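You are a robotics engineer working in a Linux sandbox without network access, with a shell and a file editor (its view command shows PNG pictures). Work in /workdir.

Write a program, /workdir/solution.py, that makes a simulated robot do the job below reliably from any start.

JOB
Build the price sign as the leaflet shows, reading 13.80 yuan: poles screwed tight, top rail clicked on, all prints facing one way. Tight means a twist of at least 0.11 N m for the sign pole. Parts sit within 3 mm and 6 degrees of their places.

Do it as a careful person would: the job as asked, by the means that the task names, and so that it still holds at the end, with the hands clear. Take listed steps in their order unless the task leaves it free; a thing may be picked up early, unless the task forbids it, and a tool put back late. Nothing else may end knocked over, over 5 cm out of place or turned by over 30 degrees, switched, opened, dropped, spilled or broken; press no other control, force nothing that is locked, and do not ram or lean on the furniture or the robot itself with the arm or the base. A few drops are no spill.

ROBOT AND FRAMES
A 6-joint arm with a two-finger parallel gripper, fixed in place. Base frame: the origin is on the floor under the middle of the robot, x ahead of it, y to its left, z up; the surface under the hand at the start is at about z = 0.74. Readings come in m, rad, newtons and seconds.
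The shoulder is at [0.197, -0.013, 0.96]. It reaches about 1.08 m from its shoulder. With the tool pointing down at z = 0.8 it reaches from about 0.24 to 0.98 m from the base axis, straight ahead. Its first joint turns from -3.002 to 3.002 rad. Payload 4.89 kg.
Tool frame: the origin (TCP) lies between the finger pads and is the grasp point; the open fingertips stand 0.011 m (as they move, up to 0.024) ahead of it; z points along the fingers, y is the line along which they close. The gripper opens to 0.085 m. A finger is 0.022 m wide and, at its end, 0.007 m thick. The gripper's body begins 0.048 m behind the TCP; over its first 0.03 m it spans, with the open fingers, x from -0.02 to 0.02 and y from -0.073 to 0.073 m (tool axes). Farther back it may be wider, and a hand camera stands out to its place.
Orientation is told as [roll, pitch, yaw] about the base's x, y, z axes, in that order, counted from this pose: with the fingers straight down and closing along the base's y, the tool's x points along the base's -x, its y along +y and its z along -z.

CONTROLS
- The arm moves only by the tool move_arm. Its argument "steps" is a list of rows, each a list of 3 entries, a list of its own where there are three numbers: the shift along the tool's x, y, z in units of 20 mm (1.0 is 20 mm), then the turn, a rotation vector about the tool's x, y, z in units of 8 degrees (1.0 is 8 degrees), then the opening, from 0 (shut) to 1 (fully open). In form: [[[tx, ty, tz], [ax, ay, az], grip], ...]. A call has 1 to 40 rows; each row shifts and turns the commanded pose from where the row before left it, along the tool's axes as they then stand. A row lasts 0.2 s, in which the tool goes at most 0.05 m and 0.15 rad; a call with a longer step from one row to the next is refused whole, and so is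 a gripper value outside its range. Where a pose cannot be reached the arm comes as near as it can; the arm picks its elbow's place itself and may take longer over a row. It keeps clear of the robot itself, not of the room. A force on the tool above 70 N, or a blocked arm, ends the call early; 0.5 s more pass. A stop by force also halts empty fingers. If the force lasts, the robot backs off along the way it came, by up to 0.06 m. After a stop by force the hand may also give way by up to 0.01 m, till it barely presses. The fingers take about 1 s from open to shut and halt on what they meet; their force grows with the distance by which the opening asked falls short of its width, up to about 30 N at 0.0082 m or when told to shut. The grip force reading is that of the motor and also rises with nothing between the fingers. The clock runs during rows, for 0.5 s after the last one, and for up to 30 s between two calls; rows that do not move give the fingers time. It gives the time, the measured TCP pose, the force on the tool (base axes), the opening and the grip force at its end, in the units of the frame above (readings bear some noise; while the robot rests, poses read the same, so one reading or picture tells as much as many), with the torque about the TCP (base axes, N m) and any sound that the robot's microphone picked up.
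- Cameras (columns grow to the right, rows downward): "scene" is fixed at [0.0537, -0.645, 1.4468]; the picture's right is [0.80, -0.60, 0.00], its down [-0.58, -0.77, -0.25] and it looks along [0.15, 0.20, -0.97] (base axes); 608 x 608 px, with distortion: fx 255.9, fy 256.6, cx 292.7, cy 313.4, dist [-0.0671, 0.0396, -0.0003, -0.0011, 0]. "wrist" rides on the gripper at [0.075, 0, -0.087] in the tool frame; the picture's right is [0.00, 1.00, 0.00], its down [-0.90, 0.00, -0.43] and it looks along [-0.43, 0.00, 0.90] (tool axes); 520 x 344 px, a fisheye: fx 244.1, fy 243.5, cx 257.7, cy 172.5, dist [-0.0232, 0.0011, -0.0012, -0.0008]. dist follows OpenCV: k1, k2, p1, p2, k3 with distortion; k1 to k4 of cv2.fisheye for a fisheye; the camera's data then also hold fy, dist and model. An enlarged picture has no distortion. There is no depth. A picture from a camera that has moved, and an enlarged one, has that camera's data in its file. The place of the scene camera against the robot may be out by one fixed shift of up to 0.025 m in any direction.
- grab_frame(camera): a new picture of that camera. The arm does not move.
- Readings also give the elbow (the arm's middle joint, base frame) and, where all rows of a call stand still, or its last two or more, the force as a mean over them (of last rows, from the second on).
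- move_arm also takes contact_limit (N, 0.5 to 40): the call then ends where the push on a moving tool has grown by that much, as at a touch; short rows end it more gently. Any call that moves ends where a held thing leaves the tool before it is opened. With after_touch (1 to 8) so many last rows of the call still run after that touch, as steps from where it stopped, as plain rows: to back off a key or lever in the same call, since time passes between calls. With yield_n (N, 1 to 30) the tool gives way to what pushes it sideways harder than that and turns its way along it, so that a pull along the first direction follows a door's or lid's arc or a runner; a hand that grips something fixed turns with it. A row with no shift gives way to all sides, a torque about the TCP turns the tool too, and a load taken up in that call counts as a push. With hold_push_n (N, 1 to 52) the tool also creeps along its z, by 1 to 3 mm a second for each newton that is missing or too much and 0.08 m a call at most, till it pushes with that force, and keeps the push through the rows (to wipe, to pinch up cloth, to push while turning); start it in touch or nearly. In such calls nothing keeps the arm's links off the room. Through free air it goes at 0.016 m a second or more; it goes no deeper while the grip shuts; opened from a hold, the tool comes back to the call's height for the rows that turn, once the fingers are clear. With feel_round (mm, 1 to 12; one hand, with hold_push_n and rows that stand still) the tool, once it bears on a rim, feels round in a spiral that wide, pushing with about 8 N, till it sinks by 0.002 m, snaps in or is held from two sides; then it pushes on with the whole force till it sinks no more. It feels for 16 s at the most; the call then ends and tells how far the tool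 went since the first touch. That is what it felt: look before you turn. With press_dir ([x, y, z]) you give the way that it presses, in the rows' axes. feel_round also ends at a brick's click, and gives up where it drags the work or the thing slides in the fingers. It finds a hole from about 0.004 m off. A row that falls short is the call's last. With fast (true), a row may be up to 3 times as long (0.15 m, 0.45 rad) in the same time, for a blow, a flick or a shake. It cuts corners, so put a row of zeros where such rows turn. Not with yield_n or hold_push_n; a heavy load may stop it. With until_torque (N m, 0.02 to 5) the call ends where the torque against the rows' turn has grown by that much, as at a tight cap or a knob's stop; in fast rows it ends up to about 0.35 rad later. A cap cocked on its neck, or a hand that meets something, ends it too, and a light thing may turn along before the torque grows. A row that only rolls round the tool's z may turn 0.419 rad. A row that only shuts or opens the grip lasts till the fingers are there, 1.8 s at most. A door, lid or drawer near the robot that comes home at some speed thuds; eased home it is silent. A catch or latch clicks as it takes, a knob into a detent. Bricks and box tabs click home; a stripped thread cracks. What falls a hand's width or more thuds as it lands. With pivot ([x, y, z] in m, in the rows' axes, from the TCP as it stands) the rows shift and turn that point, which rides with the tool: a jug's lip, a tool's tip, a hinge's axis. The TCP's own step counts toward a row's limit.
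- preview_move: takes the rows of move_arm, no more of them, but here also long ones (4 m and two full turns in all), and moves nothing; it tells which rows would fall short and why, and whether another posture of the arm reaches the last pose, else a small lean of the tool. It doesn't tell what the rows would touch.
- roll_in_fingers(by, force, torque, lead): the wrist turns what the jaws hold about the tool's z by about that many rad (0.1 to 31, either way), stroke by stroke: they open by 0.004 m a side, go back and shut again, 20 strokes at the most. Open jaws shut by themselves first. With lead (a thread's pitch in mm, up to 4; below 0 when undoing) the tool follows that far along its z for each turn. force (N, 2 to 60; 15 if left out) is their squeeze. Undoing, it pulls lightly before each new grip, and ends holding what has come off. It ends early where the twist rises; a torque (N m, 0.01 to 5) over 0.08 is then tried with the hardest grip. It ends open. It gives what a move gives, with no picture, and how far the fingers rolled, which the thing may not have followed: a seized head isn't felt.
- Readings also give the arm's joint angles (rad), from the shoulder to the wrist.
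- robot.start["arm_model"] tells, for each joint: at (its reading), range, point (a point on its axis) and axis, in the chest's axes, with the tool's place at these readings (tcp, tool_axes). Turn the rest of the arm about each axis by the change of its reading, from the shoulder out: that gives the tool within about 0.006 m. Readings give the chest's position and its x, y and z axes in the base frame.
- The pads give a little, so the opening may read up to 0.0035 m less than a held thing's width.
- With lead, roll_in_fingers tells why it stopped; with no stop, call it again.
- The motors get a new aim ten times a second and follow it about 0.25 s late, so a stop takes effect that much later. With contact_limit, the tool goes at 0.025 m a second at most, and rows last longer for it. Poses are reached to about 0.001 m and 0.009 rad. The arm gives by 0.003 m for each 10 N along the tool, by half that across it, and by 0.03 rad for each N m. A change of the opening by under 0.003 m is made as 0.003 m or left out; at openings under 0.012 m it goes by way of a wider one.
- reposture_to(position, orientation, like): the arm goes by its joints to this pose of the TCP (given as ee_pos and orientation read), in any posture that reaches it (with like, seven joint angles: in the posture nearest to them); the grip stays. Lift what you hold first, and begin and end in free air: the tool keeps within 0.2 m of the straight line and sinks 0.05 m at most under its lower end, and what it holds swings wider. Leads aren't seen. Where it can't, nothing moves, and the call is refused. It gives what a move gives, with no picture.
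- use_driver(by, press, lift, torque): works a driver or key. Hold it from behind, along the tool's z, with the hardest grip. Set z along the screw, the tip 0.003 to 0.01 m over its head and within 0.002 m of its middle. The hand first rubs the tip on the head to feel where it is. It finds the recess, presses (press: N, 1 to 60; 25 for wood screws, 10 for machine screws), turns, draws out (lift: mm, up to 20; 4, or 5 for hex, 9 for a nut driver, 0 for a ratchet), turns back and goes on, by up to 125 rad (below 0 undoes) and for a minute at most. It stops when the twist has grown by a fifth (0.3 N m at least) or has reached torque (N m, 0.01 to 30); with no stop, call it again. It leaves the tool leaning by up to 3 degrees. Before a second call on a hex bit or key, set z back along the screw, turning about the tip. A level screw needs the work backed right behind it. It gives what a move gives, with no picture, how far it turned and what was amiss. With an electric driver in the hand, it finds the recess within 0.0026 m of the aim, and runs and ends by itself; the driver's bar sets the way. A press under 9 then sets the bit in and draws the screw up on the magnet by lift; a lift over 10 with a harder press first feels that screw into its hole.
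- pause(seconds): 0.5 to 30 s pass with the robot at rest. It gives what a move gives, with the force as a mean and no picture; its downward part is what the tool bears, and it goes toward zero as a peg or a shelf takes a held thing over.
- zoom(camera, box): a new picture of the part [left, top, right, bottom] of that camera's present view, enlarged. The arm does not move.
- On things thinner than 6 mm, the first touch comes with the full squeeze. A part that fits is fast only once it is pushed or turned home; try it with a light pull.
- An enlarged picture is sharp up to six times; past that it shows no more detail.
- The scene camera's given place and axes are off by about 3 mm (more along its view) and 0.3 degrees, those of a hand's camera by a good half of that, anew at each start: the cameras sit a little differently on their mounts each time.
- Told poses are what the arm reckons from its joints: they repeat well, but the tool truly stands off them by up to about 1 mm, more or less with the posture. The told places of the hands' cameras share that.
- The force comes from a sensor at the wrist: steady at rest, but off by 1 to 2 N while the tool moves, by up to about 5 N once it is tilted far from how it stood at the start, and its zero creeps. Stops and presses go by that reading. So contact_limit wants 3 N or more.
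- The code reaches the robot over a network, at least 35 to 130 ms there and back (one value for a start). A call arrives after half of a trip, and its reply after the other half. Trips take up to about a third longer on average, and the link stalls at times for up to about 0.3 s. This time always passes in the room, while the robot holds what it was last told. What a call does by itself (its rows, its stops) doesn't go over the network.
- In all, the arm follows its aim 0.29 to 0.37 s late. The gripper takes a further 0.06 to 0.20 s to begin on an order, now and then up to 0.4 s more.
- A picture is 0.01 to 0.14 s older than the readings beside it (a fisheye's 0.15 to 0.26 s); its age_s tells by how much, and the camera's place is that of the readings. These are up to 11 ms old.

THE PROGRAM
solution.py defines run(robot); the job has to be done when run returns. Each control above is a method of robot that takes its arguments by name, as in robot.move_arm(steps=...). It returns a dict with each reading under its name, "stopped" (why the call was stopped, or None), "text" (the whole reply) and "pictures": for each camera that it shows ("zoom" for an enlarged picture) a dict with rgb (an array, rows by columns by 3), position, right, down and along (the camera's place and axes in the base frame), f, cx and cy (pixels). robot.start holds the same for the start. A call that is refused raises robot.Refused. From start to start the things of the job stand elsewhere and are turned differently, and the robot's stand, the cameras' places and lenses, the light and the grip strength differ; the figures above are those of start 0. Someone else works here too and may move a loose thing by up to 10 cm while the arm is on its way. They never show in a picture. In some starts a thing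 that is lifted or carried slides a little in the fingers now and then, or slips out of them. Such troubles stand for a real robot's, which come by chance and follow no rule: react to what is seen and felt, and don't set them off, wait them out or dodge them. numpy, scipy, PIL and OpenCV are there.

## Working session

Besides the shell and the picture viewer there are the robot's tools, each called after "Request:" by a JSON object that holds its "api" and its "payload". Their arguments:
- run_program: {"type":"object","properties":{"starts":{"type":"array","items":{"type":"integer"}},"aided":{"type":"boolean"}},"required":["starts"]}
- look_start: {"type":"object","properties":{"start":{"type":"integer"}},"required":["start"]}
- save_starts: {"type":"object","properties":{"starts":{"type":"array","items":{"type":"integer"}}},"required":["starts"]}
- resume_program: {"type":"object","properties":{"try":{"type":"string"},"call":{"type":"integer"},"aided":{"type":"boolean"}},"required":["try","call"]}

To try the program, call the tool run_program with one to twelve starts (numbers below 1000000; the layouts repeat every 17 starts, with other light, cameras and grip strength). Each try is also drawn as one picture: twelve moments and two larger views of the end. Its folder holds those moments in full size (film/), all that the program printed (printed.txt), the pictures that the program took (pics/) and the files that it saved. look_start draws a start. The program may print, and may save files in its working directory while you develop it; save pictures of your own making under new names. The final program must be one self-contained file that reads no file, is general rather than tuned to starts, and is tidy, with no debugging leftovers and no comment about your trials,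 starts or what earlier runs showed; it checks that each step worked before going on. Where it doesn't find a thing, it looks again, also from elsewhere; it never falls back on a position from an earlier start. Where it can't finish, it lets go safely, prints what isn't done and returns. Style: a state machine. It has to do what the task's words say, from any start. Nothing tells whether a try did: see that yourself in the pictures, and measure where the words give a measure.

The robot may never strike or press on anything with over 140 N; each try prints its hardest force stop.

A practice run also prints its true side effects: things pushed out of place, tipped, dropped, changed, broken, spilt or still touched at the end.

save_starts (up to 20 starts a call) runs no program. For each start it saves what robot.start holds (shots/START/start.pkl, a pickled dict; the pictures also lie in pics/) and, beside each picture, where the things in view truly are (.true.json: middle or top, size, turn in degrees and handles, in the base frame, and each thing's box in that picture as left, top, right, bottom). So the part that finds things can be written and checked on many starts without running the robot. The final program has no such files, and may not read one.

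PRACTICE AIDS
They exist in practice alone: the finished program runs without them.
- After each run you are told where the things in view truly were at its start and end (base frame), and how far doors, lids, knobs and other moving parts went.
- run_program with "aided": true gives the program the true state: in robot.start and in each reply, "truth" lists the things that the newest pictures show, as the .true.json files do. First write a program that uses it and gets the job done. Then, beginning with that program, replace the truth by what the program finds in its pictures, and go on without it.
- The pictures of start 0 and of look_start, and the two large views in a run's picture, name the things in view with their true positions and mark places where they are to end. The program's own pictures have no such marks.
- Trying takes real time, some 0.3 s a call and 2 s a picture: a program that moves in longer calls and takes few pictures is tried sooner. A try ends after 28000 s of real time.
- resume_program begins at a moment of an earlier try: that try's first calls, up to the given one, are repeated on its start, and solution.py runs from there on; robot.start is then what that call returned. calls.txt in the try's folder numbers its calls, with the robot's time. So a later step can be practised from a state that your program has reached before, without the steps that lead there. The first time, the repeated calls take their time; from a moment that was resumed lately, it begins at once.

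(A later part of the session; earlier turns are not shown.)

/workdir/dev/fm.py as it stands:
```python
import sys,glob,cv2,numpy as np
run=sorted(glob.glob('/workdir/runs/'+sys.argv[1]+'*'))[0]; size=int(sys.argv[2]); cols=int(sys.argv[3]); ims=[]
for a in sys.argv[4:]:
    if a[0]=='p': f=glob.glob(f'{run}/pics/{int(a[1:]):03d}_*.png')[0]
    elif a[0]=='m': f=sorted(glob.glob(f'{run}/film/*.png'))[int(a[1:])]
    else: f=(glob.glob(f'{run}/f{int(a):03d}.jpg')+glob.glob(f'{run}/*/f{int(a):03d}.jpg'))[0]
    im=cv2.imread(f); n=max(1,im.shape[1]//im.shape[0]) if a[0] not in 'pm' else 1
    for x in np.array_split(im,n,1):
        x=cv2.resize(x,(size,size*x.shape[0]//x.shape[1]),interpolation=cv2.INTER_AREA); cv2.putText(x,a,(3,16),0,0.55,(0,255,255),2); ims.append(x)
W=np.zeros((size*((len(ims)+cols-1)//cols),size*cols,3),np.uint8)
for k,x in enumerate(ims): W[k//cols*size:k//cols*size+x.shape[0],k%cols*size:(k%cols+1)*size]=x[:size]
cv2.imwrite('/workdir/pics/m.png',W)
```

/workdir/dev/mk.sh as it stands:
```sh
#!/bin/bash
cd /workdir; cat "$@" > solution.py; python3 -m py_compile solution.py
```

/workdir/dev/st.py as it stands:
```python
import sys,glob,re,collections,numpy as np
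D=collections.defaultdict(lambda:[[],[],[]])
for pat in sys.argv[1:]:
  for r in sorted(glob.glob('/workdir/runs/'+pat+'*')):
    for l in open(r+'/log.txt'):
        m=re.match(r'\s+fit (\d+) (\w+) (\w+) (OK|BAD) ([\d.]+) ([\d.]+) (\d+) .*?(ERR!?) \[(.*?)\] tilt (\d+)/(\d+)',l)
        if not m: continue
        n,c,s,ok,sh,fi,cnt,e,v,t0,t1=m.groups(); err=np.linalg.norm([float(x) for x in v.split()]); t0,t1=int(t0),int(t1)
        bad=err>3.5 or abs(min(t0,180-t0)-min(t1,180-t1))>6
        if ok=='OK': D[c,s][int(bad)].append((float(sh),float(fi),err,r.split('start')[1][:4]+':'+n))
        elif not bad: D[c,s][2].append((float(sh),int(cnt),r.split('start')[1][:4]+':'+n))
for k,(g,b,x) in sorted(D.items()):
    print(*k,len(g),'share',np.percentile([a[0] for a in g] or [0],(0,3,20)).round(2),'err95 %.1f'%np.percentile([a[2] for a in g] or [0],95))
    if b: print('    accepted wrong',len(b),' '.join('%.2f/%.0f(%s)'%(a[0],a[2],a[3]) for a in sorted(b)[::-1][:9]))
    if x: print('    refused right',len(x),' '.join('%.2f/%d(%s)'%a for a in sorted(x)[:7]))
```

```bash
cd /workdir; python3 dev/st.py 040 044 045 | cut -c1-260; for f in runs/04[045]_*/log.txt; do grep -H -B5 "has shifted" $f | grep -E "fit.*inspect|shifted" | tail -2| cut -c6-170; done
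```

```text
approach CARD 30 share [0.95 0.95 1.  ] err95 2.3
approach FRAME 35 share [0.79 0.86 0.96] err95 2.0
approach POLE 113 share [0.64 0.66 0.81] err95 2.1
approach RAIL 49 share [0.65 0.72 0.84] err95 1.8
    accepted wrong 2 0.93/2(65:97) 0.84/2(66:109)
    refused right 1 0.49/91(65:119)
approach STAR 29 share [0.85 0.87 0.88] err95 2.4
approach TILE 140 share [0.56 0.62 0.75] err95 1.9
    refused right 1 0.51/42(76:51)
calibrate BASE 23 share [0.73 0.74 0.85] err95 2.7
    accepted wrong 1 0.85/4(68:5)
calibrate FRAME 24 share [0.74 0.76 0.86] err95 2.0
calibrate POLE 39 share [0.65 0.66 0.75] err95 3.1
    accepted wrong 9 0.85/6(80:6) 0.81/8(80:7) 0.79/8(73:6) 0.76/4(69:6) 0.76/6(81:7) 0.72/4(71:7) 0.72/4(77:7) 0.70/8(63:7) 0.65/5(76:7)
calibrate RAIL 21 share [0.63 0.64 0.72] err95 2.6
    accepted wrong 3 0.85/2(73:4) 0.74/3(120:4) 0.74/3(75:4)
inspect CARD 26 share [0.91 0.92 0.97] err95 2.0
    accepted wrong 4 1.00/5(66:135) 1.00/4(66:156) 0.99/4(72:105) 0.96/4(72:107)
inspect FRAME 70 share [0.65 0.65 0.77] err95 2.2
    accepted wrong 1 0.81/4(62:31)
inspect POLE 106 share [0.75 0.75 0.82] err95 2.6
    accepted wrong 2 0.95/4(120:15) 0.95/4(62:19)
inspect RAIL 93 share [0.65 0.7  0.83] err95 3.0
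    accepted wrong 33 1.00/5(82:109) 1.00/4(82:108) 0.98/4(74:78) 0.95/4(69:84) 0.94/10(62:82) 0.94/10(62:85) 0.94/10(62:84) 0.94/10(62:83) 0.93/4(72:88)
    refused right 2 0.41/62(75:96) 0.41/62(75:97)
inspect STAR 38 share [0.4  0.42 0.84] err95 3.1
    accepted wrong 19 0.95/4(64:116) 0.94/6(64:133) 0.93/6(64:138) 0.93/7(64:137) 0.93/7(64:136) 0.91/9(64:120) 0.89/9(64:125) 0.89/9(64:124) 0.89/9(64:123)
inspect TILE 164 share [0.84 0.92 0.97] err95 2.2
    accepted wrong 3 1.00/1(79:70) 1.00/1(79:72) 0.99/4(77:40)
line_up BASE 48 share [0.94 0.94 0.96] err95 2.2
line_up CLOSED_FRAME 58 share [0.55 0.67 0.83] err95 2.1
    refused right 1 0.51/45(73:101)
line_up FRAME 148 share [0.58 0.71 0.8 ] err95 1.9
    accepted wrong 2 0.72/8(79:71) 0.62/8(78:81)
line_up STAND 24 share [0.87 0.93 0.96] err95 2.1
settle BASE 78 share [0.8  0.81 0.98] err95 2.5
settle CARD 107 share [0.72 0.82 0.91] err95 2.2
settle CLOSED_FRAME 158 share [0.82 0.86 0.95] err95 2.1
settle FRAME 267 share [0.72 0.74 0.84] err95 2.0
    accepted wrong 1 0.70/4(77:121)
settle POLE 119 share [0.69 0.79 0.86] err95 2.4
    accepted wrong 1 0.96/166(65:12)
settle RAIL 75 share [0.65 0.68 0.8 ] err95 2.2
    accepted wrong 4 0.88/2(65:118) 0.86/3(65:114) 0.86/4(69:86) 0.84/3(65:122)
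settle STAND 134 share [0.55 0.63 0.91] err95 2.6
    accepted wrong 2 0.97/4(75:77) 0.78/4(77:101)
settle STAR 95 share [0.69 0.73 0.83] err95 2.5
settle TILE 324 share [0.7  0.77 0.85] err95 2.2
    accepted wrong 1 0.89/4(66:107)
040_start62/log.txt-      fit 85 inspect RAIL OK 0.94 0.69 89 [ 0.6 -0.1  0. ] [0.  0.  0.3] ERR! [ 8.3 -5.5  1. ] tilt 90/90
040_start62/log.txt:PLACE: the top rail has shifted in the fingers
040_start64/log.txt-      fit 131 inspect STAR OK 0.86 0.71 83 [ 0.  -0.1  3.4] [-0.2  0.4  0.1] ERR! [-1.4 -0.3 -6.6] tilt 9/22
040_start64/log.txt:PLACE: the starburst has shifted in the fingers
040_start65/log.txt-      fit 129 inspect RAIL OK 0.91 0.81 135 [-0.1  1.3 -0.5] [ 3.6  0.1 -0.1] ERR [ 0.   1.3 -1.9] tilt 17/0
040_start65/log.txt:PLACE: the top rail has shifted in the fingers
040_start66/log.txt-      fit 117 inspect RAIL OK 0.89 0.71 183 [ 0.2  0.4 -8.6] [-2.  -0.3  0.1] ERR! [  1.4  -4.3 -12.7] tilt 2/1
040_start66/log.txt:PLACE: the top rail has shifted in the fingers
045_start79/log.txt-      fit 70 inspect TILE OK 1.00 1.00 68 [6.7 0.6 2. ] [ 0.3 -9.  -0.1] ERR [-0.4  0.9  0.5] tilt 11/1
045_start79/log.txt:PLACE: the tile has shifted in the fingers
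```

```bash
cd /workdir; cp -r src src_045; dev/mk.sh src/[a-l]_*.py dev/log.py
```

```text
(no output)
```

Request:
{"api": "run_program", "payload": {"starts": [83,84,85,86,87,88,89,90,91,92,93,94], "aided": true}}

```text
start 83: the program ran to its end; ended at 1474 s after 675 calls; force stops 0; side effects: none; picture: runs/046_start83/film.png
truly, at the start (base frame, m): sign base middle [0.493, 0.586, 0.752], turned 77.0 degrees; price frame middle [0.777, 0.772, 0.782], turned 100.0 degrees; yuan tile middle [0.272, 0.654, 0.781], turned 32.0 degrees; number one tile middle [0.161, 0.679, 0.781], turned 32.0 degrees; number three tile middle [0.134, 0.569, 0.781], turned 32.0 degrees; number eight tile middle [0.115, 0.651, 0.781], turned 32.0 degrees; number zero tile middle [0.226, 0.625, 0.781], turned 32.0 degrees; name card middle [0.733, 0.54, 0.782], turned 3.0 degrees; orange starburst middle [0.865, 0.511, 0.795], turned 3.0 degrees; sign pole middle [0.624, 0.572, 0.751], turned 97.0 degrees; sign pole middle [0.628, 0.732, 0.751], turned 34.0 degrees; top rail middle [0.61, 0.392, 0.751], turned 166.0 degrees; number seven tile middle [0.18, 0.597, 0.781], turned 32.0 degrees; tile holder middle [0.182, 0.646, 0.754], turned 32.0 degrees; number five tile middle [0.207, 0.708, 0.781], turned 32.0 degrees
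truly, at the end (base frame, m): sign base middle [0.492, 0.585, 0.752], turned 76.0 degrees; price frame middle [0.493, 0.586, 0.864], turned -104.0 degrees; yuan tile middle [0.513, 0.671, 0.867], turned -104.0 degrees; number one tile middle [0.503, 0.63, 0.867], turned -104.0 degrees; number three tile middle [0.494, 0.59, 0.867], turned -104.0 degrees; number eight tile middle [0.482, 0.541, 0.867], turned -104.0 degrees; number zero tile middle [0.472, 0.501, 0.867], turned -104.0 degrees; name card middle [0.498, 0.608, 0.939], turned -103.0 degrees; orange starburst middle [0.471, 0.497, 0.952], turned -103.0 degrees; sign pole middle [0.509, 0.653, 0.794], turned -90.0 degrees; sign pole middle [0.476, 0.517, 0.794], turned -79.0 degrees; top rail middle [0.493, 0.586, 0.913], turned -103.0 degrees; number five tile middle [0.207, 0.708, 0.781], turned 32.0 degrees; number seven tile middle [0.18, 0.597, 0.781], turned 32.0 degrees; tile holder middle [0.182, 0.646, 0.754], turned 32.0 degrees
PLACE: the frame is no longer where it was
PLACE: the starburst has shifted in the fingers
The sign is built.

start 84: the program ran to its end; ended at 1033 s after 495 calls; force stops 0; side effects: none; picture: runs/046_start84/film.png
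truly, at the start (base frame, m): sign base middle [0.501, 0.495, 0.752], turned 153.0 degrees; price frame middle [0.819, 0.296, 0.782], turned -20.0 degrees; yuan tile middle [0.288, 0.553, 0.781], turned -45.0 degrees; number one tile middle [0.287, 0.667, 0.781], turned -45.0 degrees; number three tile middle [0.173, 0.668, 0.781], turned -45.0 degrees; number eight tile middle [0.249, 0.705, 0.781], turned -45.0 degrees; number zero tile middle [0.25, 0.591, 0.781], turned -45.0 degrees; name card middle [0.573, 0.21, 0.782], turned -54.0 degrees; orange starburst middle [0.619, 0.083, 0.795], turned -54.0 degrees; sign pole middle [0.704, 0.09, 0.751], turned 179.0 degrees; sign pole middle [0.37, 0.362, 0.751], turned -154.0 degrees; top rail middle [0.662, 0.226, 0.755], turned -53.0 degrees; number seven tile middle [0.211, 0.629, 0.781], turned -45.0 degrees; number five tile middle [0.325, 0.629, 0.781], turned -45.0 degrees; tile holder middle [0.259, 0.639, 0.754], turned -45.0 degrees
truly, at the end (base frame, m): sign base middle [0.5, 0.496, 0.752], turned 154.0 degrees; price frame middle [0.499, 0.496, 0.864], turned -26.0 degrees; name card middle [0.48, 0.506, 0.939], turned -26.0 degrees; orange starburst middle [0.582, 0.455, 0.952], turned -26.0 degrees; sign pole middle [0.437, 0.527, 0.794], turned -56.0 degrees; sign pole middle [0.562, 0.464, 0.794], turned -19.0 degrees; top rail middle [0.499, 0.496, 0.913], turned -26.0 degrees; card holder middle [0.576, 0.163, 0.756], turned -54.0 degrees
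The sign is built.

start 85: the program ran to its end; ended at 1092 s after 528 calls; force stops 0; side effects: none; picture: runs/046_start85/film.png
truly, at the start (base frame, m): sign base middle [0.225, -0.522, 0.752], turned -162.0 degrees; price frame middle [-0.05, -0.689, 0.782], turned 57.0 degrees; yuan tile middle [0.485, -0.478, 0.781], turned -135.0 degrees; number one tile middle [0.599, -0.477, 0.781], turned -135.0 degrees; number three tile middle [0.598, -0.363, 0.781], turned -135.0 degrees; number eight tile middle [0.636, -0.438, 0.781], turned -135.0 degrees; number zero tile middle [0.523, -0.44, 0.781], turned -135.0 degrees; name card middle [0.108, -0.737, 0.782], turned -140.0 degrees; orange starburst middle [-0.016, -0.792, 0.795], turned -140.0 degrees; sign pole middle [0.116, -0.877, 0.751], turned 57.0 degrees; sign pole middle [0.294, -0.703, 0.751], turned 79.0 degrees; top rail middle [0.124, -0.803, 0.755], turned -135.0 degrees; card holder middle [0.061, -0.743, 0.756], turned -140.0 degrees
truly, at the end (base frame, m): sign base middle [0.225, -0.522, 0.752], turned -161.0 degrees; price frame middle [0.225, -0.522, 0.864], turned -161.0 degrees; yuan tile middle [0.307, -0.494, 0.867], turned -161.0 degrees; number three tile middle [0.229, -0.52, 0.867], turned -161.0 degrees; number eight tile middle [0.181, -0.537, 0.867], turned -162.0 degrees; number zero tile middle [0.142, -0.55, 0.867], turned -161.0 degrees; name card middle [0.246, -0.517, 0.939], turned -161.0 degrees; orange starburst middle [0.138, -0.551, 0.952], turned -161.0 degrees; sign pole middle [0.159, -0.545, 0.794], turned -108.0 degrees; sign pole middle [0.292, -0.5, 0.794], turned -71.0 degrees; top rail middle [0.225, -0.522, 0.913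], turned -161.0 degrees; number seven tile middle [0.56, -0.401, 0.781], turned -135.0 degrees; number five tile middle [0.561, -0.515, 0.781], turned -135.0 degrees; tile holder middle [0.57, -0.449, 0.754], turned -135.0 degrees
The sign is built.

start 86: the program ran to its end; ended at 1259 s after 628 calls; force stops 0; side effects: none; picture: runs/046_start86/film.png
truly, at the start (base frame, m): sign base middle [0.421, 0.765, 0.752], turned 157.0 degrees; price frame middle [0.791, 0.723, 0.782], turned -12.0 degrees; yuan tile middle [0.233, 0.65, 0.781], turned 23.0 degrees; number one tile middle [0.127, 0.692, 0.781], turned 23.0 degrees; number three tile middle [0.084, 0.587, 0.781], turned 23.0 degrees; number eight tile middle [0.077, 0.671, 0.781], turned 23.0 degrees; number zero tile middle [0.183, 0.629, 0.781], turned 23.0 degrees; name card middle [0.64, 0.625, 0.782], turned 0.0 degrees; orange starburst middle [0.77, 0.588, 0.795], turned 0.0 degrees; sign pole middle [0.368, 0.587, 0.751], turned 120.0 degrees; sign pole middle [0.533, 0.689, 0.757], turned -27.0 degrees; top rail middle [0.623, 0.499, 0.751], turned 168.0 degrees
truly, at the end (base frame, m): sign base middle [0.421, 0.765, 0.752], turned 157.0 degrees; price frame middle [0.421, 0.765, 0.864], turned -23.0 degrees; yuan tile middle [0.34, 0.8, 0.867], turned -23.0 degrees; number one tile middle [0.379, 0.784, 0.867], turned -23.0 degrees; number three tile middle [0.416, 0.767, 0.867], turned -23.0 degrees; number eight tile middle [0.463, 0.748, 0.867], turned -23.0 degrees; number zero tile middle [0.501, 0.731, 0.867], turned -23.0 degrees; name card middle [0.401, 0.774, 0.939], turned -23.0 degrees; orange starburst middle [0.505, 0.73, 0.952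], turned -23.0 degrees; sign pole middle [0.486, 0.738, 0.794], turned -132.0 degrees; sign pole middle [0.357, 0.792, 0.794], turned -94.0 degrees; top rail middle [0.421, 0.765, 0.913], turned -23.0 degrees; number seven tile middle [0.133, 0.608, 0.781], turned 23.0 degrees; number five tile middle [0.177, 0.713, 0.781], turned 23.0 degrees; tile holder middle [0.142, 0.656, 0.754], turned 23.0 degrees
PLACE: the top rail has shifted in the fingers
The sign is built.

start 87: the program ran to its end; ended at 1238 s after 605 calls; force stops 0; side effects: none; picture: runs/046_start87/film.png
truly, at the start (base frame, m): sign base middle [0.465, 0.454, 0.752], turned -9.0 degrees; price frame middle [0.839, 0.735, 0.782], turned -144.0 degrees; yuan tile middle [0.337, 0.601, 0.781], turned -1.0 degrees; number one tile middle [0.258, 0.683, 0.781], turned -1.0 degrees; number three tile middle [0.175, 0.605, 0.781], turned -1.0 degrees; number eight tile middle [0.204, 0.685, 0.781], turned -1.0 degrees; number zero tile middle [0.283, 0.603, 0.781], turned -1.0 degrees; name card middle [0.74, 0.525, 0.782], turned 0.0 degrees; orange starburst middle [0.87, 0.488, 0.795], turned 0.0 degrees; sign pole middle [0.731, 0.409, 0.751], turned -32.0 degrees; sign pole middle [0.674, 0.728, 0.751], turned -114.0 degrees; top rail middle [0.558, 0.63, 0.751], turned 4.0 degrees; number seven tile middle [0.229, 0.604, 0.781], turned -1.0 degrees; number five tile middle [0.312, 0.682, 0.781], turned -1.0 degrees; tile holder middle [0.257, 0.644, 0.754], turned -1.0 degrees
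truly, at the end (base frame, m): sign base middle [0.464, 0.454, 0.752], turned -9.0 degrees; price frame middle [0.465, 0.454, 0.864], turned -9.0 degrees; yuan tile middle [0.378, 0.467, 0.867], turned -9.0 degrees; number one tile middle [0.419, 0.46, 0.867], turned -9.0 degrees; number three tile middle [0.46, 0.455, 0.867], turned -9.0 degrees; number eight tile middle [0.51, 0.447, 0.867], turned -9.0 degrees; number zero tile middle [0.55, 0.441, 0.867], turned -9.0 degrees; name card middle [0.443, 0.457, 0.939], turned -9.0 degrees; orange starburst middle [0.556, 0.44, 0.952], turned -8.0 degrees; sign pole middle [0.395, 0.465, 0.794], turned 39.0 degrees; sign pole middle [0.534, 0.443, 0.794], turned -7.0 degrees; top rail middle [0.465, 0.454, 0.913], turned -9.0 degrees; number seven tile middle [0.229, 0.604, 0.781], turned -1.0 degrees
PLACE: the top rail has shifted in the fingers
The sign is built.

start 88: the program ran to its end; ended at 1154 s after 546 calls; force stops 0; side effects: none; picture: runs/046_start88/film.png
truly, at the start (base frame, m): sign base middle [0.399, 0.655, 0.752], turned 74.0 degrees; price frame middle [0.69, 0.823, 0.782], turned -175.0 degrees; yuan tile middle [0.226, 0.729, 0.781], turned -1.0 degrees; number one tile middle [0.146, 0.811, 0.781], turned -1.0 degrees; number three tile middle [0.064, 0.733, 0.781], turned -1.0 degrees; number eight tile middle [0.092, 0.812, 0.781], turned -1.0 degrees; number zero tile middle [0.172, 0.73, 0.781], turned -1.0 degrees; name card middle [0.748, 0.593, 0.782], turned -19.0 degrees; orange starburst middle [0.858, 0.515, 0.795], turned -19.0 degrees; sign pole middle [0.571, 0.481, 0.751], turned -78.0 degrees; sign pole middle [0.779, 0.474, 0.751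], turned 133.0 degrees; top rail middle [0.637, 0.69, 0.751], turned 7.0 degrees; number seven tile middle [0.118, 0.731, 0.781], turned -1.0 degrees; tile holder middle [0.146, 0.771, 0.754], turned -1.0 degrees; number five tile middle [0.2, 0.81, 0.781], turned -1.0 degrees
truly, at the end (base frame, m): sign base middle [0.399, 0.656, 0.752], turned 74.0 degrees; price frame middle [0.399, 0.656, 0.864], turned -106.0 degrees; yuan tile middle [0.423, 0.739, 0.867], turned -106.0 degrees; number one tile middle [0.412, 0.7, 0.867], turned -106.0 degrees; number three tile middle [0.401, 0.661, 0.867], turned -106.0 degrees; number eight tile middle [0.387, 0.612, 0.867], turned -106.0 degrees; number zero tile middle [0.374, 0.573, 0.867], turned -106.0 degrees; name card middle [0.406, 0.677, 0.939], turned -106.0 degrees; orange starburst middle [0.374, 0.567, 0.952], turned -106.0 degrees; sign pole middle [0.379, 0.588, 0.794], turned -125.0 degrees; sign pole middle [0.419, 0.723, 0.794], turned -35.0 degrees; top rail middle [0.399, 0.656, 0.913], turned -106.0 degrees; number seven tile middle [0.118, 0.731, 0.781], turned -1.0 degrees; number five tile middle [0.2, 0.81, 0.781], turned -1.0 degrees; tile holder middle [0.146, 0.771, 0.754], turned -1.0 degrees
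The sign is built.

start 89: the program ran to its end; ended at 1544 s after 721 calls; force stops 0; side effects: none; picture: runs/046_start89/film.png
truly, at the start (base frame, m): sign base middle [0.511, 0.467, 0.752], turned -58.0 degrees; price frame middle [0.795, 0.711, 0.782], turned -6.0 degrees; yuan tile middle [0.321, 0.453, 0.781], turned 6.0 degrees; number one tile middle [0.232, 0.524, 0.781], turned 6.0 degrees; number three tile middle [0.159, 0.436, 0.781], turned 6.0 degrees; number eight tile middle [0.178, 0.518, 0.781], turned 6.0 degrees; number zero tile middle [0.267, 0.447, 0.781], turned 6.0 degrees; name card middle [0.724, 0.472, 0.782], turned 11.0 degrees; orange starburst middle [0.859, 0.461, 0.795], turned 11.0 degrees; sign pole middle [0.537, 0.711, 0.751], turned 41.0 degrees; sign pole middle [0.56, 0.632, 0.751], turned 9.0 degrees; top rail middle [0.814, 0.597, 0.751], turned 170.0 degrees; number seven tile middle [0.213, 0.441, 0.781], turned 6.0 degrees; number five tile middle [0.285, 0.529, 0.781], turned 6.0 degrees; tile holder middle [0.236, 0.484, 0.754], turned 6.0 degrees
truly, at the end (base frame, m): sign base middle [0.511, 0.467, 0.752], turned -58.0 degrees; price frame middle [0.511, 0.466, 0.864], turned -58.0 degrees; yuan tile middle [0.465, 0.539, 0.867], turned -58.0 degrees; number one tile middle [0.486, 0.505, 0.867], turned -58.0 degrees; number three tile middle [0.508, 0.47, 0.867], turned -58.0 degrees; number eight tile middle [0.536, 0.427, 0.867], turned -58.0 degrees; number zero tile middle [0.557, 0.392, 0.867], turned -58.0 degrees; name card middle [0.498, 0.484, 0.939], turned -58.0 degrees; orange starburst middle [0.56, 0.388, 0.952], turned -58.0 degrees; sign pole middle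 [0.548, 0.407, 0.794], turned -135.0 degrees; sign pole middle [0.474, 0.526, 0.794], turned -32.0 degrees; top rail middle [0.511, 0.466, 0.913], turned -58.0 degrees; number five tile middle [0.285, 0.529, 0.781], turned 6.0 degrees; number seven tile middle [0.213, 0.441, 0.781], turned 6.0 degrees
PLACE: the part slipped out of the fingers
TAKE: the top rail is no longer where it was
PLACE: the top rail has shifted in the fingers
PLACE: the top rail has shifted in the fingers
The sign is built.

start 90: the program ran to its end; ended at 1308 s after 634 calls; force stops 0; side effects: none; picture: runs/046_start90/film.png
truly, at the start (base frame, m): sign base middle [0.436, 0.599, 0.752], turned -96.0 degrees; price frame middle [0.653, 0.77, 0.782], turned -18.0 degrees; yuan tile middle [0.247, 0.698, 0.781], turned 6.0 degrees; number one tile middle [0.158, 0.769, 0.781], turned 6.0 degrees; number three tile middle [0.086, 0.681, 0.781], turned 6.0 degrees; number eight tile middle [0.105, 0.763, 0.781], turned 6.0 degrees; number zero tile middle [0.194, 0.692, 0.781], turned 6.0 degrees; name card middle [0.628, 0.619, 0.782], turned 9.0 degrees; orange starburst middle [0.762, 0.602, 0.795], turned 9.0 degrees; sign pole middle [0.301, 0.544, 0.751], turned 31.0 degrees; sign pole middle [0.699, 0.508, 0.751], turned 51.0 degrees; top rail middle [0.638, 0.481, 0.751], turned 174.0 degrees; number seven tile middle [0.14, 0.686, 0.781], turned 6.0 degrees; number five tile middle [0.212, 0.774, 0.781], turned 6.0 degrees; tile holder middle [0.162, 0.729, 0.754], turned 6.0 degrees; card holder middle [0.672, 0.6, 0.756], turned 9.0 degrees
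truly, at the end (base frame, m): sign base middle [0.435, 0.599, 0.752], turned -95.0 degrees; price frame middle [0.435, 0.599, 0.864], turned -96.0 degrees; yuan tile middle [0.443, 0.685, 0.867], turned -96.0 degrees; number one tile middle [0.439, 0.645, 0.867], turned -96.0 degrees; number three tile middle [0.436, 0.604, 0.867], turned -95.0 degrees; number eight tile middle [0.431, 0.553, 0.867], turned -95.0 degrees; number zero tile middle [0.426, 0.512, 0.867], turned -96.0 degrees; name card middle [0.437, 0.621, 0.939], turned -96.0 degrees; orange starburst middle [0.426, 0.508, 0.952], turned -96.0 degrees; sign pole middle [0.429, 0.529, 0.794], turned -137.0 degrees; sign pole middle [0.441, 0.668, 0.794], turned 142.0 degrees; top rail middle [0.435, 0.599, 0.913], turned -96.0 degrees; number seven tile middle [0.14, 0.686, 0.781], turned 6.0 degrees; tile holder middle [0.162, 0.729, 0.754], turned 6.0 degrees; number five tile middle [0.212, 0.774, 0.781], turned 6.0 degrees
TAKE: the pole is no longer where it was
The sign is built.

start 91: the program ran to its end; ended at 1295 s after 614 calls; force stops 0; side effects: none; picture: runs/046_start91/film.png
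truly, at the start (base frame, m): sign base middle [0.369, 0.682, 0.752], turned 115.0 degrees; price frame middle [0.657, 0.81, 0.782], turned 98.0 degrees; yuan tile middle [0.206, 0.677, 0.781], turned 12.0 degrees; number one tile middle [0.11, 0.738, 0.781], turned 12.0 degrees; number three tile middle [0.047, 0.643, 0.781], turned 12.0 degrees; number eight tile middle [0.057, 0.727, 0.781], turned 12.0 degrees; number zero tile middle [0.153, 0.666, 0.781], turned 12.0 degrees; name card middle [0.668, 0.571, 0.782], turned -1.0 degrees; orange starburst middle [0.798, 0.531, 0.795], turned -1.0 degrees; sign pole middle [0.554, 0.772, 0.751], turned -11.0 degrees; sign pole middle [0.542, 0.427, 0.751], turned -31.0 degrees; top rail middle [0.659, 0.649, 0.751], turned 179.0 degrees
truly, at the end (base frame, m): sign base middle [0.368, 0.681, 0.752], turned 115.0 degrees; price frame middle [0.368, 0.681, 0.864], turned -65.0 degrees; yuan tile middle [0.331, 0.76, 0.867], turned -65.0 degrees; number one tile middle [0.348, 0.723, 0.867], turned -65.0 degrees; number three tile middle [0.365, 0.686, 0.867], turned -65.0 degrees; number eight tile middle [0.387, 0.639, 0.867], turned -65.0 degrees; number zero tile middle [0.403, 0.602, 0.867], turned -65.0 degrees; name card middle [0.359, 0.701, 0.939], turned -65.0 degrees; orange starburst middle [0.406, 0.598, 0.952], turned -66.0 degrees; sign pole middle [0.397, 0.617, 0.794], turned -114.0 degrees; sign pole middle [0.339, 0.744, 0.794], turned -105.0 degrees; top rail middle [0.368, 0.681, 0.913], turned -65.0 degrees; number seven tile middle [0.1, 0.655, 0.781], turned 12.0 degrees; number five tile middle [0.163, 0.75, 0.781], turned 12.0 degrees; tile holder middle [0.118, 0.7, 0.754], turned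 12.0 degrees
PLACE: the top rail has shifted in the fingers
PLACE: the top rail has shifted in the fingers
The sign is built.

start 92: the program ran to its end; ended at 537 s after 267 calls; force stops 0; side effects: none; picture: runs/046_start92/film.png
truly, at the start (base frame, m): sign base middle [0.509, 0.584, 0.752], turned 16.0 degrees; price frame middle [0.77, 0.62, 0.782], turned -2.0 degrees; yuan tile middle [0.256, 0.44, 0.781], turned -7.0 degrees; number one tile middle [0.185, 0.529, 0.781], turned -7.0 degrees; number three tile middle [0.095, 0.459, 0.781], turned -7.0 degrees; number eight tile middle [0.132, 0.535, 0.781], turned -7.0 degrees; number zero tile middle [0.203, 0.446, 0.781], turned -7.0 degrees; name card middle [0.747, 0.545, 0.782], turned -11.0 degrees; orange starburst middle [0.868, 0.484, 0.795], turned -11.0 degrees; sign pole middle [0.408, 0.347, 0.751], turned 76.0 degrees; sign pole middle [0.835, 0.665, 0.751], turned -15.0 degrees; top rail middle [0.866, 0.384, 0.751], turned 179.0 degrees; number five tile middle [0.239, 0.523, 0.781], turned -7.0 degrees; number seven tile middle [0.149, 0.453, 0.781], turned -7.0 degrees; tile holder middle [0.181, 0.489, 0.754], turned -7.0 degrees
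truly, at the end (base frame, m): sign base middle [0.509, 0.584, 0.752], turned 16.0 degrees; price frame middle [0.073, 0.721, 0.782], turned 89.0 degrees; yuan tile middle [0.256, 0.44, 0.781], turned -7.0 degrees; number one tile middle [0.185, 0.529, 0.781], turned -7.0 degrees; number three tile middle [0.095, 0.459, 0.781], turned -7.0 degrees; number eight tile middle [0.132, 0.535, 0.781], turned -7.0 degrees; number zero tile middle [0.203, 0.446, 0.781], turned -7.0 degrees; name card middle [0.747, 0.545, 0.782], turned -11.0 degrees; orange starburst middle [0.868, 0.484, 0.795], turned -11.0 degrees; sign pole middle [0.408, 0.347, 0.751], turned 76.0 degrees; sign pole middle [0.835, 0.665, 0.751], turned -15.0 degrees; top rail middle [0.866, 0.384, 0.751], turned 179.0 degrees; number five tile middle [0.239, 0.523, 0.781], turned -7.0 degrees; number seven tile middle [0.149, 0.453, 0.781], turned -7.0 degrees; tile holder middle [0.181, 0.489, 0.754], turned -7.0 degrees; leaflet middle [0.464, 0.834, 0.873], turned 1.0 degrees
PLACE: the part slipped out of the fingers
DRAG: the pole cannot be got at
DRAG: the pole cannot be got at
DRAG: the pole cannot be got at
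DRAG: the pole cannot be got at
DRAG: the pole cannot be got at
DRAG: the pole cannot be got at
DRAG: the pole cannot be got at
Not done: screw on the first pole; screw on the second pole; set the frame on the poles; put in the yuan tile; put in the 1 tile; put in the 3 tile; put in the 8 tile; put in the 0 tile; click on the top rail; put in the name card; put in the starburst.

start 93: the program ran to its end; ended at 1087 s after 507 calls; force stops 0; side effects: none; picture: runs/046_start93/film.png
truly, at the start (base frame, m): sign base middle [0.436, 0.566, 0.752], turned -64.0 degrees; price frame middle [0.784, 0.628, 0.782], turned 9.0 degrees; yuan tile middle [0.234, 0.514, 0.781], turned 25.0 degrees; number one tile middle [0.127, 0.554, 0.781], turned 25.0 degrees; number three tile middle [0.087, 0.447, 0.781], turned 25.0 degrees; number eight tile middle [0.078, 0.531, 0.781], turned 25.0 degrees; number zero tile middle [0.185, 0.492, 0.781], turned 25.0 degrees; name card middle [0.689, 0.401, 0.782], turned -4.0 degrees; orange starburst middle [0.816, 0.356, 0.795], turned -4.0 degrees; sign pole middle [0.914, 0.435, 0.751], turned 166.0 degrees; sign pole middle [0.522, 0.393, 0.751], turned -20.0 degrees; top rail middle [0.7, 0.529, 0.755], turned -6.0 degrees; number seven tile middle [0.136, 0.47, 0.781], turned 25.0 degrees; tile holder middle [0.144, 0.517, 0.754], turned 25.0 degrees; number five tile middle [0.176, 0.576, 0.781], turned 25.0 degrees
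truly, at the end (base frame, m): sign base middle [0.436, 0.565, 0.752], turned -64.0 degrees; price frame middle [0.436, 0.565, 0.864], turned -64.0 degrees; yuan tile middle [0.397, 0.643, 0.867], turned -63.0 degrees; number one tile middle [0.415, 0.607, 0.867], turned -63.0 degrees; number three tile middle [0.433, 0.57, 0.867], turned -63.0 degrees; number eight tile middle [0.455, 0.524, 0.867], turned -64.0 degrees; number zero tile middle [0.474, 0.488, 0.867], turned -64.0 degrees; name card middle [0.426, 0.585, 0.939], turned -64.0 degrees; orange starburst middle [0.477, 0.483, 0.952], turned -63.0 degrees; sign pole middle [0.405, 0.627, 0.794], turned -126.0 degrees; sign pole middle [0.467, 0.502, 0.794], turned -139.0 degrees; top rail middle [0.436, 0.565, 0.913], turned -64.0 degrees; number five tile middle [0.176, 0.576, 0.781], turned 25.0 degrees; tile holder middle [0.144, 0.517, 0.754], turned 25.0 degrees; number seven tile middle [0.136, 0.47, 0.781], turned 25.0 degrees
The sign is built.

start 94: the program ran to its end; ended at 1877 s after 908 calls; force stops 0; side effects: none; picture: runs/046_start94/film.png
truly, at the start (base frame, m): sign base middle [0.588, 0.139, 0.752], turned -126.0 degrees; price frame middle [0.845, -0.136, 0.782], turned -103.0 degrees; yuan tile middle [0.684, 0.37, 0.781], turned -84.0 degrees; number one tile middle [0.755, 0.459, 0.781], turned -84.0 degrees; number three tile middle [0.667, 0.531, 0.781], turned -84.0 degrees; number eight tile middle [0.75, 0.513, 0.781], turned -84.0 degrees; number zero tile middle [0.679, 0.424, 0.781], turned -84.0 degrees; name card middle [0.568, -0.1, 0.782], turned -84.0 degrees; orange starburst middle [0.545, -0.233, 0.795], turned -84.0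 degrees; sign pole middle [0.766, 0.034, 0.751], turned 130.0 degrees; top rail middle [0.722, -0.215, 0.751], turned 80.0 degrees; card holder middle [0.547, -0.142, 0.756], turned -84.0 degrees
truly, at the end (base frame, m): sign base middle [0.588, 0.139, 0.752], turned -126.0 degrees; price frame middle [0.589, 0.139, 0.864], turned -126.0 degrees; yuan tile middle [0.64, 0.21, 0.867], turned -126.0 degrees; number one tile middle [0.616, 0.177, 0.867], turned -126.0 degrees; number three tile middle [0.591, 0.144, 0.867], turned -126.0 degrees; number eight tile middle [0.562, 0.102, 0.867], turned -126.0 degrees; number zero tile middle [0.537, 0.069, 0.867], turned -126.0 degrees; name card middle [0.601, 0.156, 0.939], turned -126.0 degrees; orange starburst middle [0.534, 0.065, 0.952], turned -126.0 degrees; sign pole middle [0.548, 0.082, 0.794], turned -7.0 degrees; sign pole middle [0.629, 0.195, 0.794], turned -165.0 degrees; top rail middle [0.589, 0.139, 0.913], turned -126.0 degrees; card holder middle [0.55, -0.143, 0.756], turned -84.0 degrees
TAKE: the part slipped out of the fingers
PLACE: the name card does not go into its place
PLACE: the name card does not go into its place
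PLACE: the name card does not go into its place
PLACE: the part slipped out of the fingers
The sign is built.
```

```bash
cd /workdir; dev/lg 046_start92 200 | head -75; python3 dev/fm.py 046_start92 380 4 8 9 10 11 12 13 14 15
```

```text
== survey call 0 t 0
 discover leaflet(465,839) tile holder(181,489) card holder(781,517) frame(769,621) top rail(866,385) base(507,585) pole(833,666) pole(827,644)
 cal 0.98 [-0.6 -0.2 1.6 1.5 2.7 -2.6]
 fit 1 calibrate TILE_HOLDER OK 0.72 0.62 512 [-0.9 1.6 -0.7] [-0. 0.1 0.1] 
 fit 2 calibrate CARD_HOLDER OK 0.56 0.65 332 [ 0.9 -1.8 -0.7] [-0. 0.1 0.1] 
 fit 3 calibrate FRAME OK 0.95 0.85 569 [ 0. 0.1 -4.3] [-0.3 -0.1 0.1] ERR [-1.3 1.3 1.2] tilt 1/0
 fit 4 calibrate RAIL OK 0.75 0.71 295 [-1.5 -6.5 0.5] [-4. 0.3 -0.1] ERR! [-1. -4.3 1.3] tilt 91/90
 fit 5 calibrate BASE OK 0.91 0.84 412 [-1.2 0.1 -2.4] [-0.1 -0. -0.5] ERR [ 0.9 -1.1 0.6] tilt 0/0
 fit 6 calibrate POLE OK 0.71 0.70 74 [-0.8 2.7 1.5] [7.1 0.9 0. ] ERR! [-1. -4.1 -0.3] tilt 85/90
 fit 7 calibrate POLE OK 0.54 0.68 39 [ 0.9 0.2 -0.2] [ 0. -1.4 0. ] ERR! [ -7.6 -19. 31.8] tilt 8/90
 fit 8 settle BASE OK 0.99 0.84 236 [-1.4 0.2 -1.3] [ 0.1 -0.3 0.1] ERR [-0.6 -1. -0.6] tilt 0/0
== find call 57 t 107
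 guesses pole [804 646 748] [808 646 776] [790 647 757]
 fit 9 settle POLE OK 0.64 0.62 36 [ 3.8 -0.1 4.5] [-0.7 1.2 0.1] ERR! [-21.7 1.5 30. ] tilt 90/90
== plan call 65 t 118
== clear call 65 t 118
 fit 10 settle FRAME OK 0.85 0.86 426 [ 0.9 -0.1 -1. ] [-0. -0.3 0.1] ERR [-0.6 1.2 0.2] tilt 0/0
== plan call 73 t 142
 plan frame rough=False w=16 open=[34, 34] goal=False carrier=None z=[ 0.3 0. -1. ] p=[-31.9 0.6 53.6]
== take call 73 t 142
 fit 11 approach FRAME OK 0.85 0.85 193 [ 0.6 -0.8 -0.3] [ 0. -0.1 -0. ] ERR [ 0.1 0.4 -0.3] tilt 0/0
 [80] mv{6, cl7} [0.7391, 0.6219, 0.7935]; F[-0.6, 0.0, 1.4]; gap 0.0345
== place call 82 t 167
 [84] mv{40} [0.0637, 0.7248, 0.8378]; F[-0.2, 0.1, 1.4]; gap 0.0; heard: thud; stopped in row 40: the held thing left the tool;cp is now the measured one
PLACE: the part slipped out of the fingers
== recover call 84 t 176
 guesses frame [ 72 723 783] [ 70 723 786] [ 60 724 775] [ 85 722 765] [ 85 719 763]
 fit 12 settle FRAME OK 0.92 0.86 550 [-0.7 0.1 -1.1] [-0.5 -0.1 -0.2] ERR [1.1 1.5 0.2] tilt 0/0
 fit 13 settle BASE OK 0.87 0.74 209 [ 0. -0. -0.4] [-0. -0. 0.] ERR [-0.6 -1. -1. ] tilt 0/0
== find call 112 t 213
 guesses pole 
 fit 14 settle POLE BAD 0.18 0.17 38 [-0.8 0.2 -0.8] [-0.8 1. -0. ] ERR! [-21.7 2.5 -32.2] tilt 89/90
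 guesses pole 
 guesses pole [293 746 748] [408 345 755] [406 336 756]
 fit 15 settle POLE OK 0.90 0.73 81 [ 0.4 -6.4 -1.7] [-0. 0.6 -0.1] ERR! [-398.4 23.1 -97.8] tilt 90/90
== plan call 168 t 288
== clear call 168 t 288
== drag call 168 t 288
DRAG: the pole cannot be got at
== recover call 168 t 288
 fit 16 settle BASE OK 1.00 0.96 375 [ 0.5 -0.5 0.1] [-0.1 0.4 -0.1] ERR [ 0. -1.5 -1. ] tilt 0/0
== find call 176 t 314
 fit 17 settle POLE OK 0.86 0.73 77 [ 0.1 -1.5 -1.9] [ 0.2 -0. -0. ] ERR! [-399.2 -27.9 108.2] tilt 90/90
== plan call 184 t 323
== clear call 184 t 323
== drag call 184 t 323
DRAG: the pole cannot be got at
== recover call 184 t 323
 fit 18 settle BASE OK 1.00 0.95 307 [-0.2 0.1 0.1] [-0.3 -0.3 0.1] ERR [-0.2 -1.3 -0.9] tilt 0/0
== find call 192 t 348
 fit 19 settle POLE OK 0.93 0.81 79 [-2. 3.2 1.1] [-0.1 -0. 0. ] ERR! [-400.6 30. -106.6] tilt 90/90
== plan call 200 t 362
== clear call 200 t 362
== drag call 200 t 362
DRAG: the pole cannot be got at
== recover call 200 t 362
 fit 20 settle BASE OK 0.98 0.92 354 [ 0.7 -0.1 0.4] [ 0.4 0.3 -0.1] ERR [ 0.6 -1.4 -0.5] tilt 0/0
== find call 208 t 387
 fit 21 settle POLE OK 0.91 0.74 83 [0.6 1.1 1.8] [1.3 0.2 0. ] ERR! [-399. 24.6 -108.6] tilt 89/90
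== plan call 216 t 401
== clear call 216 t 401
== drag call 216 t 401
DRAG: the pole cannot be got at
== recover call 216 t 401
 fit 22 settle BASE OK 0.98 0.88 302 [-0.3 1.2 -0.4] [-0.4 -0.2 0. ] ERR [ 0.2 -0.1 -0.9] tilt 1/0
== find call 224 t 425
 fit 23 settle POLE OK 0.92 0.77 76 [-1.7 -2.6 -6.2] [-0. 0.3 -0. ] ERR! [-400.8 -29.5 100.6] tilt 90/90
== plan call 232 t 436
== clear call 232 t 436
== drag call 232 t 436
DRAG: the pole cannot be got at
== recover call 232 t 436
 fit 24 settle BASE OK 0.98 0.91 367 [-0.1 -1.1 -0.1] [-0.2 0.2 0.1] ERR [ 0.2 -1.2 -1. ] tilt 1/0
== find call 240 t 464
 fit 25 settle POLE OK 0.96 0.88 79 [-1. 2.1 -3.7] [ 0. -0. 0.] ERR! [-401.3 28.9 -106.7] tilt 90/90
```

```bash
cd /workdir; python3 dev/fm.py 046_start92 380 4 7 9 15 17
```

```text
(no output)
```

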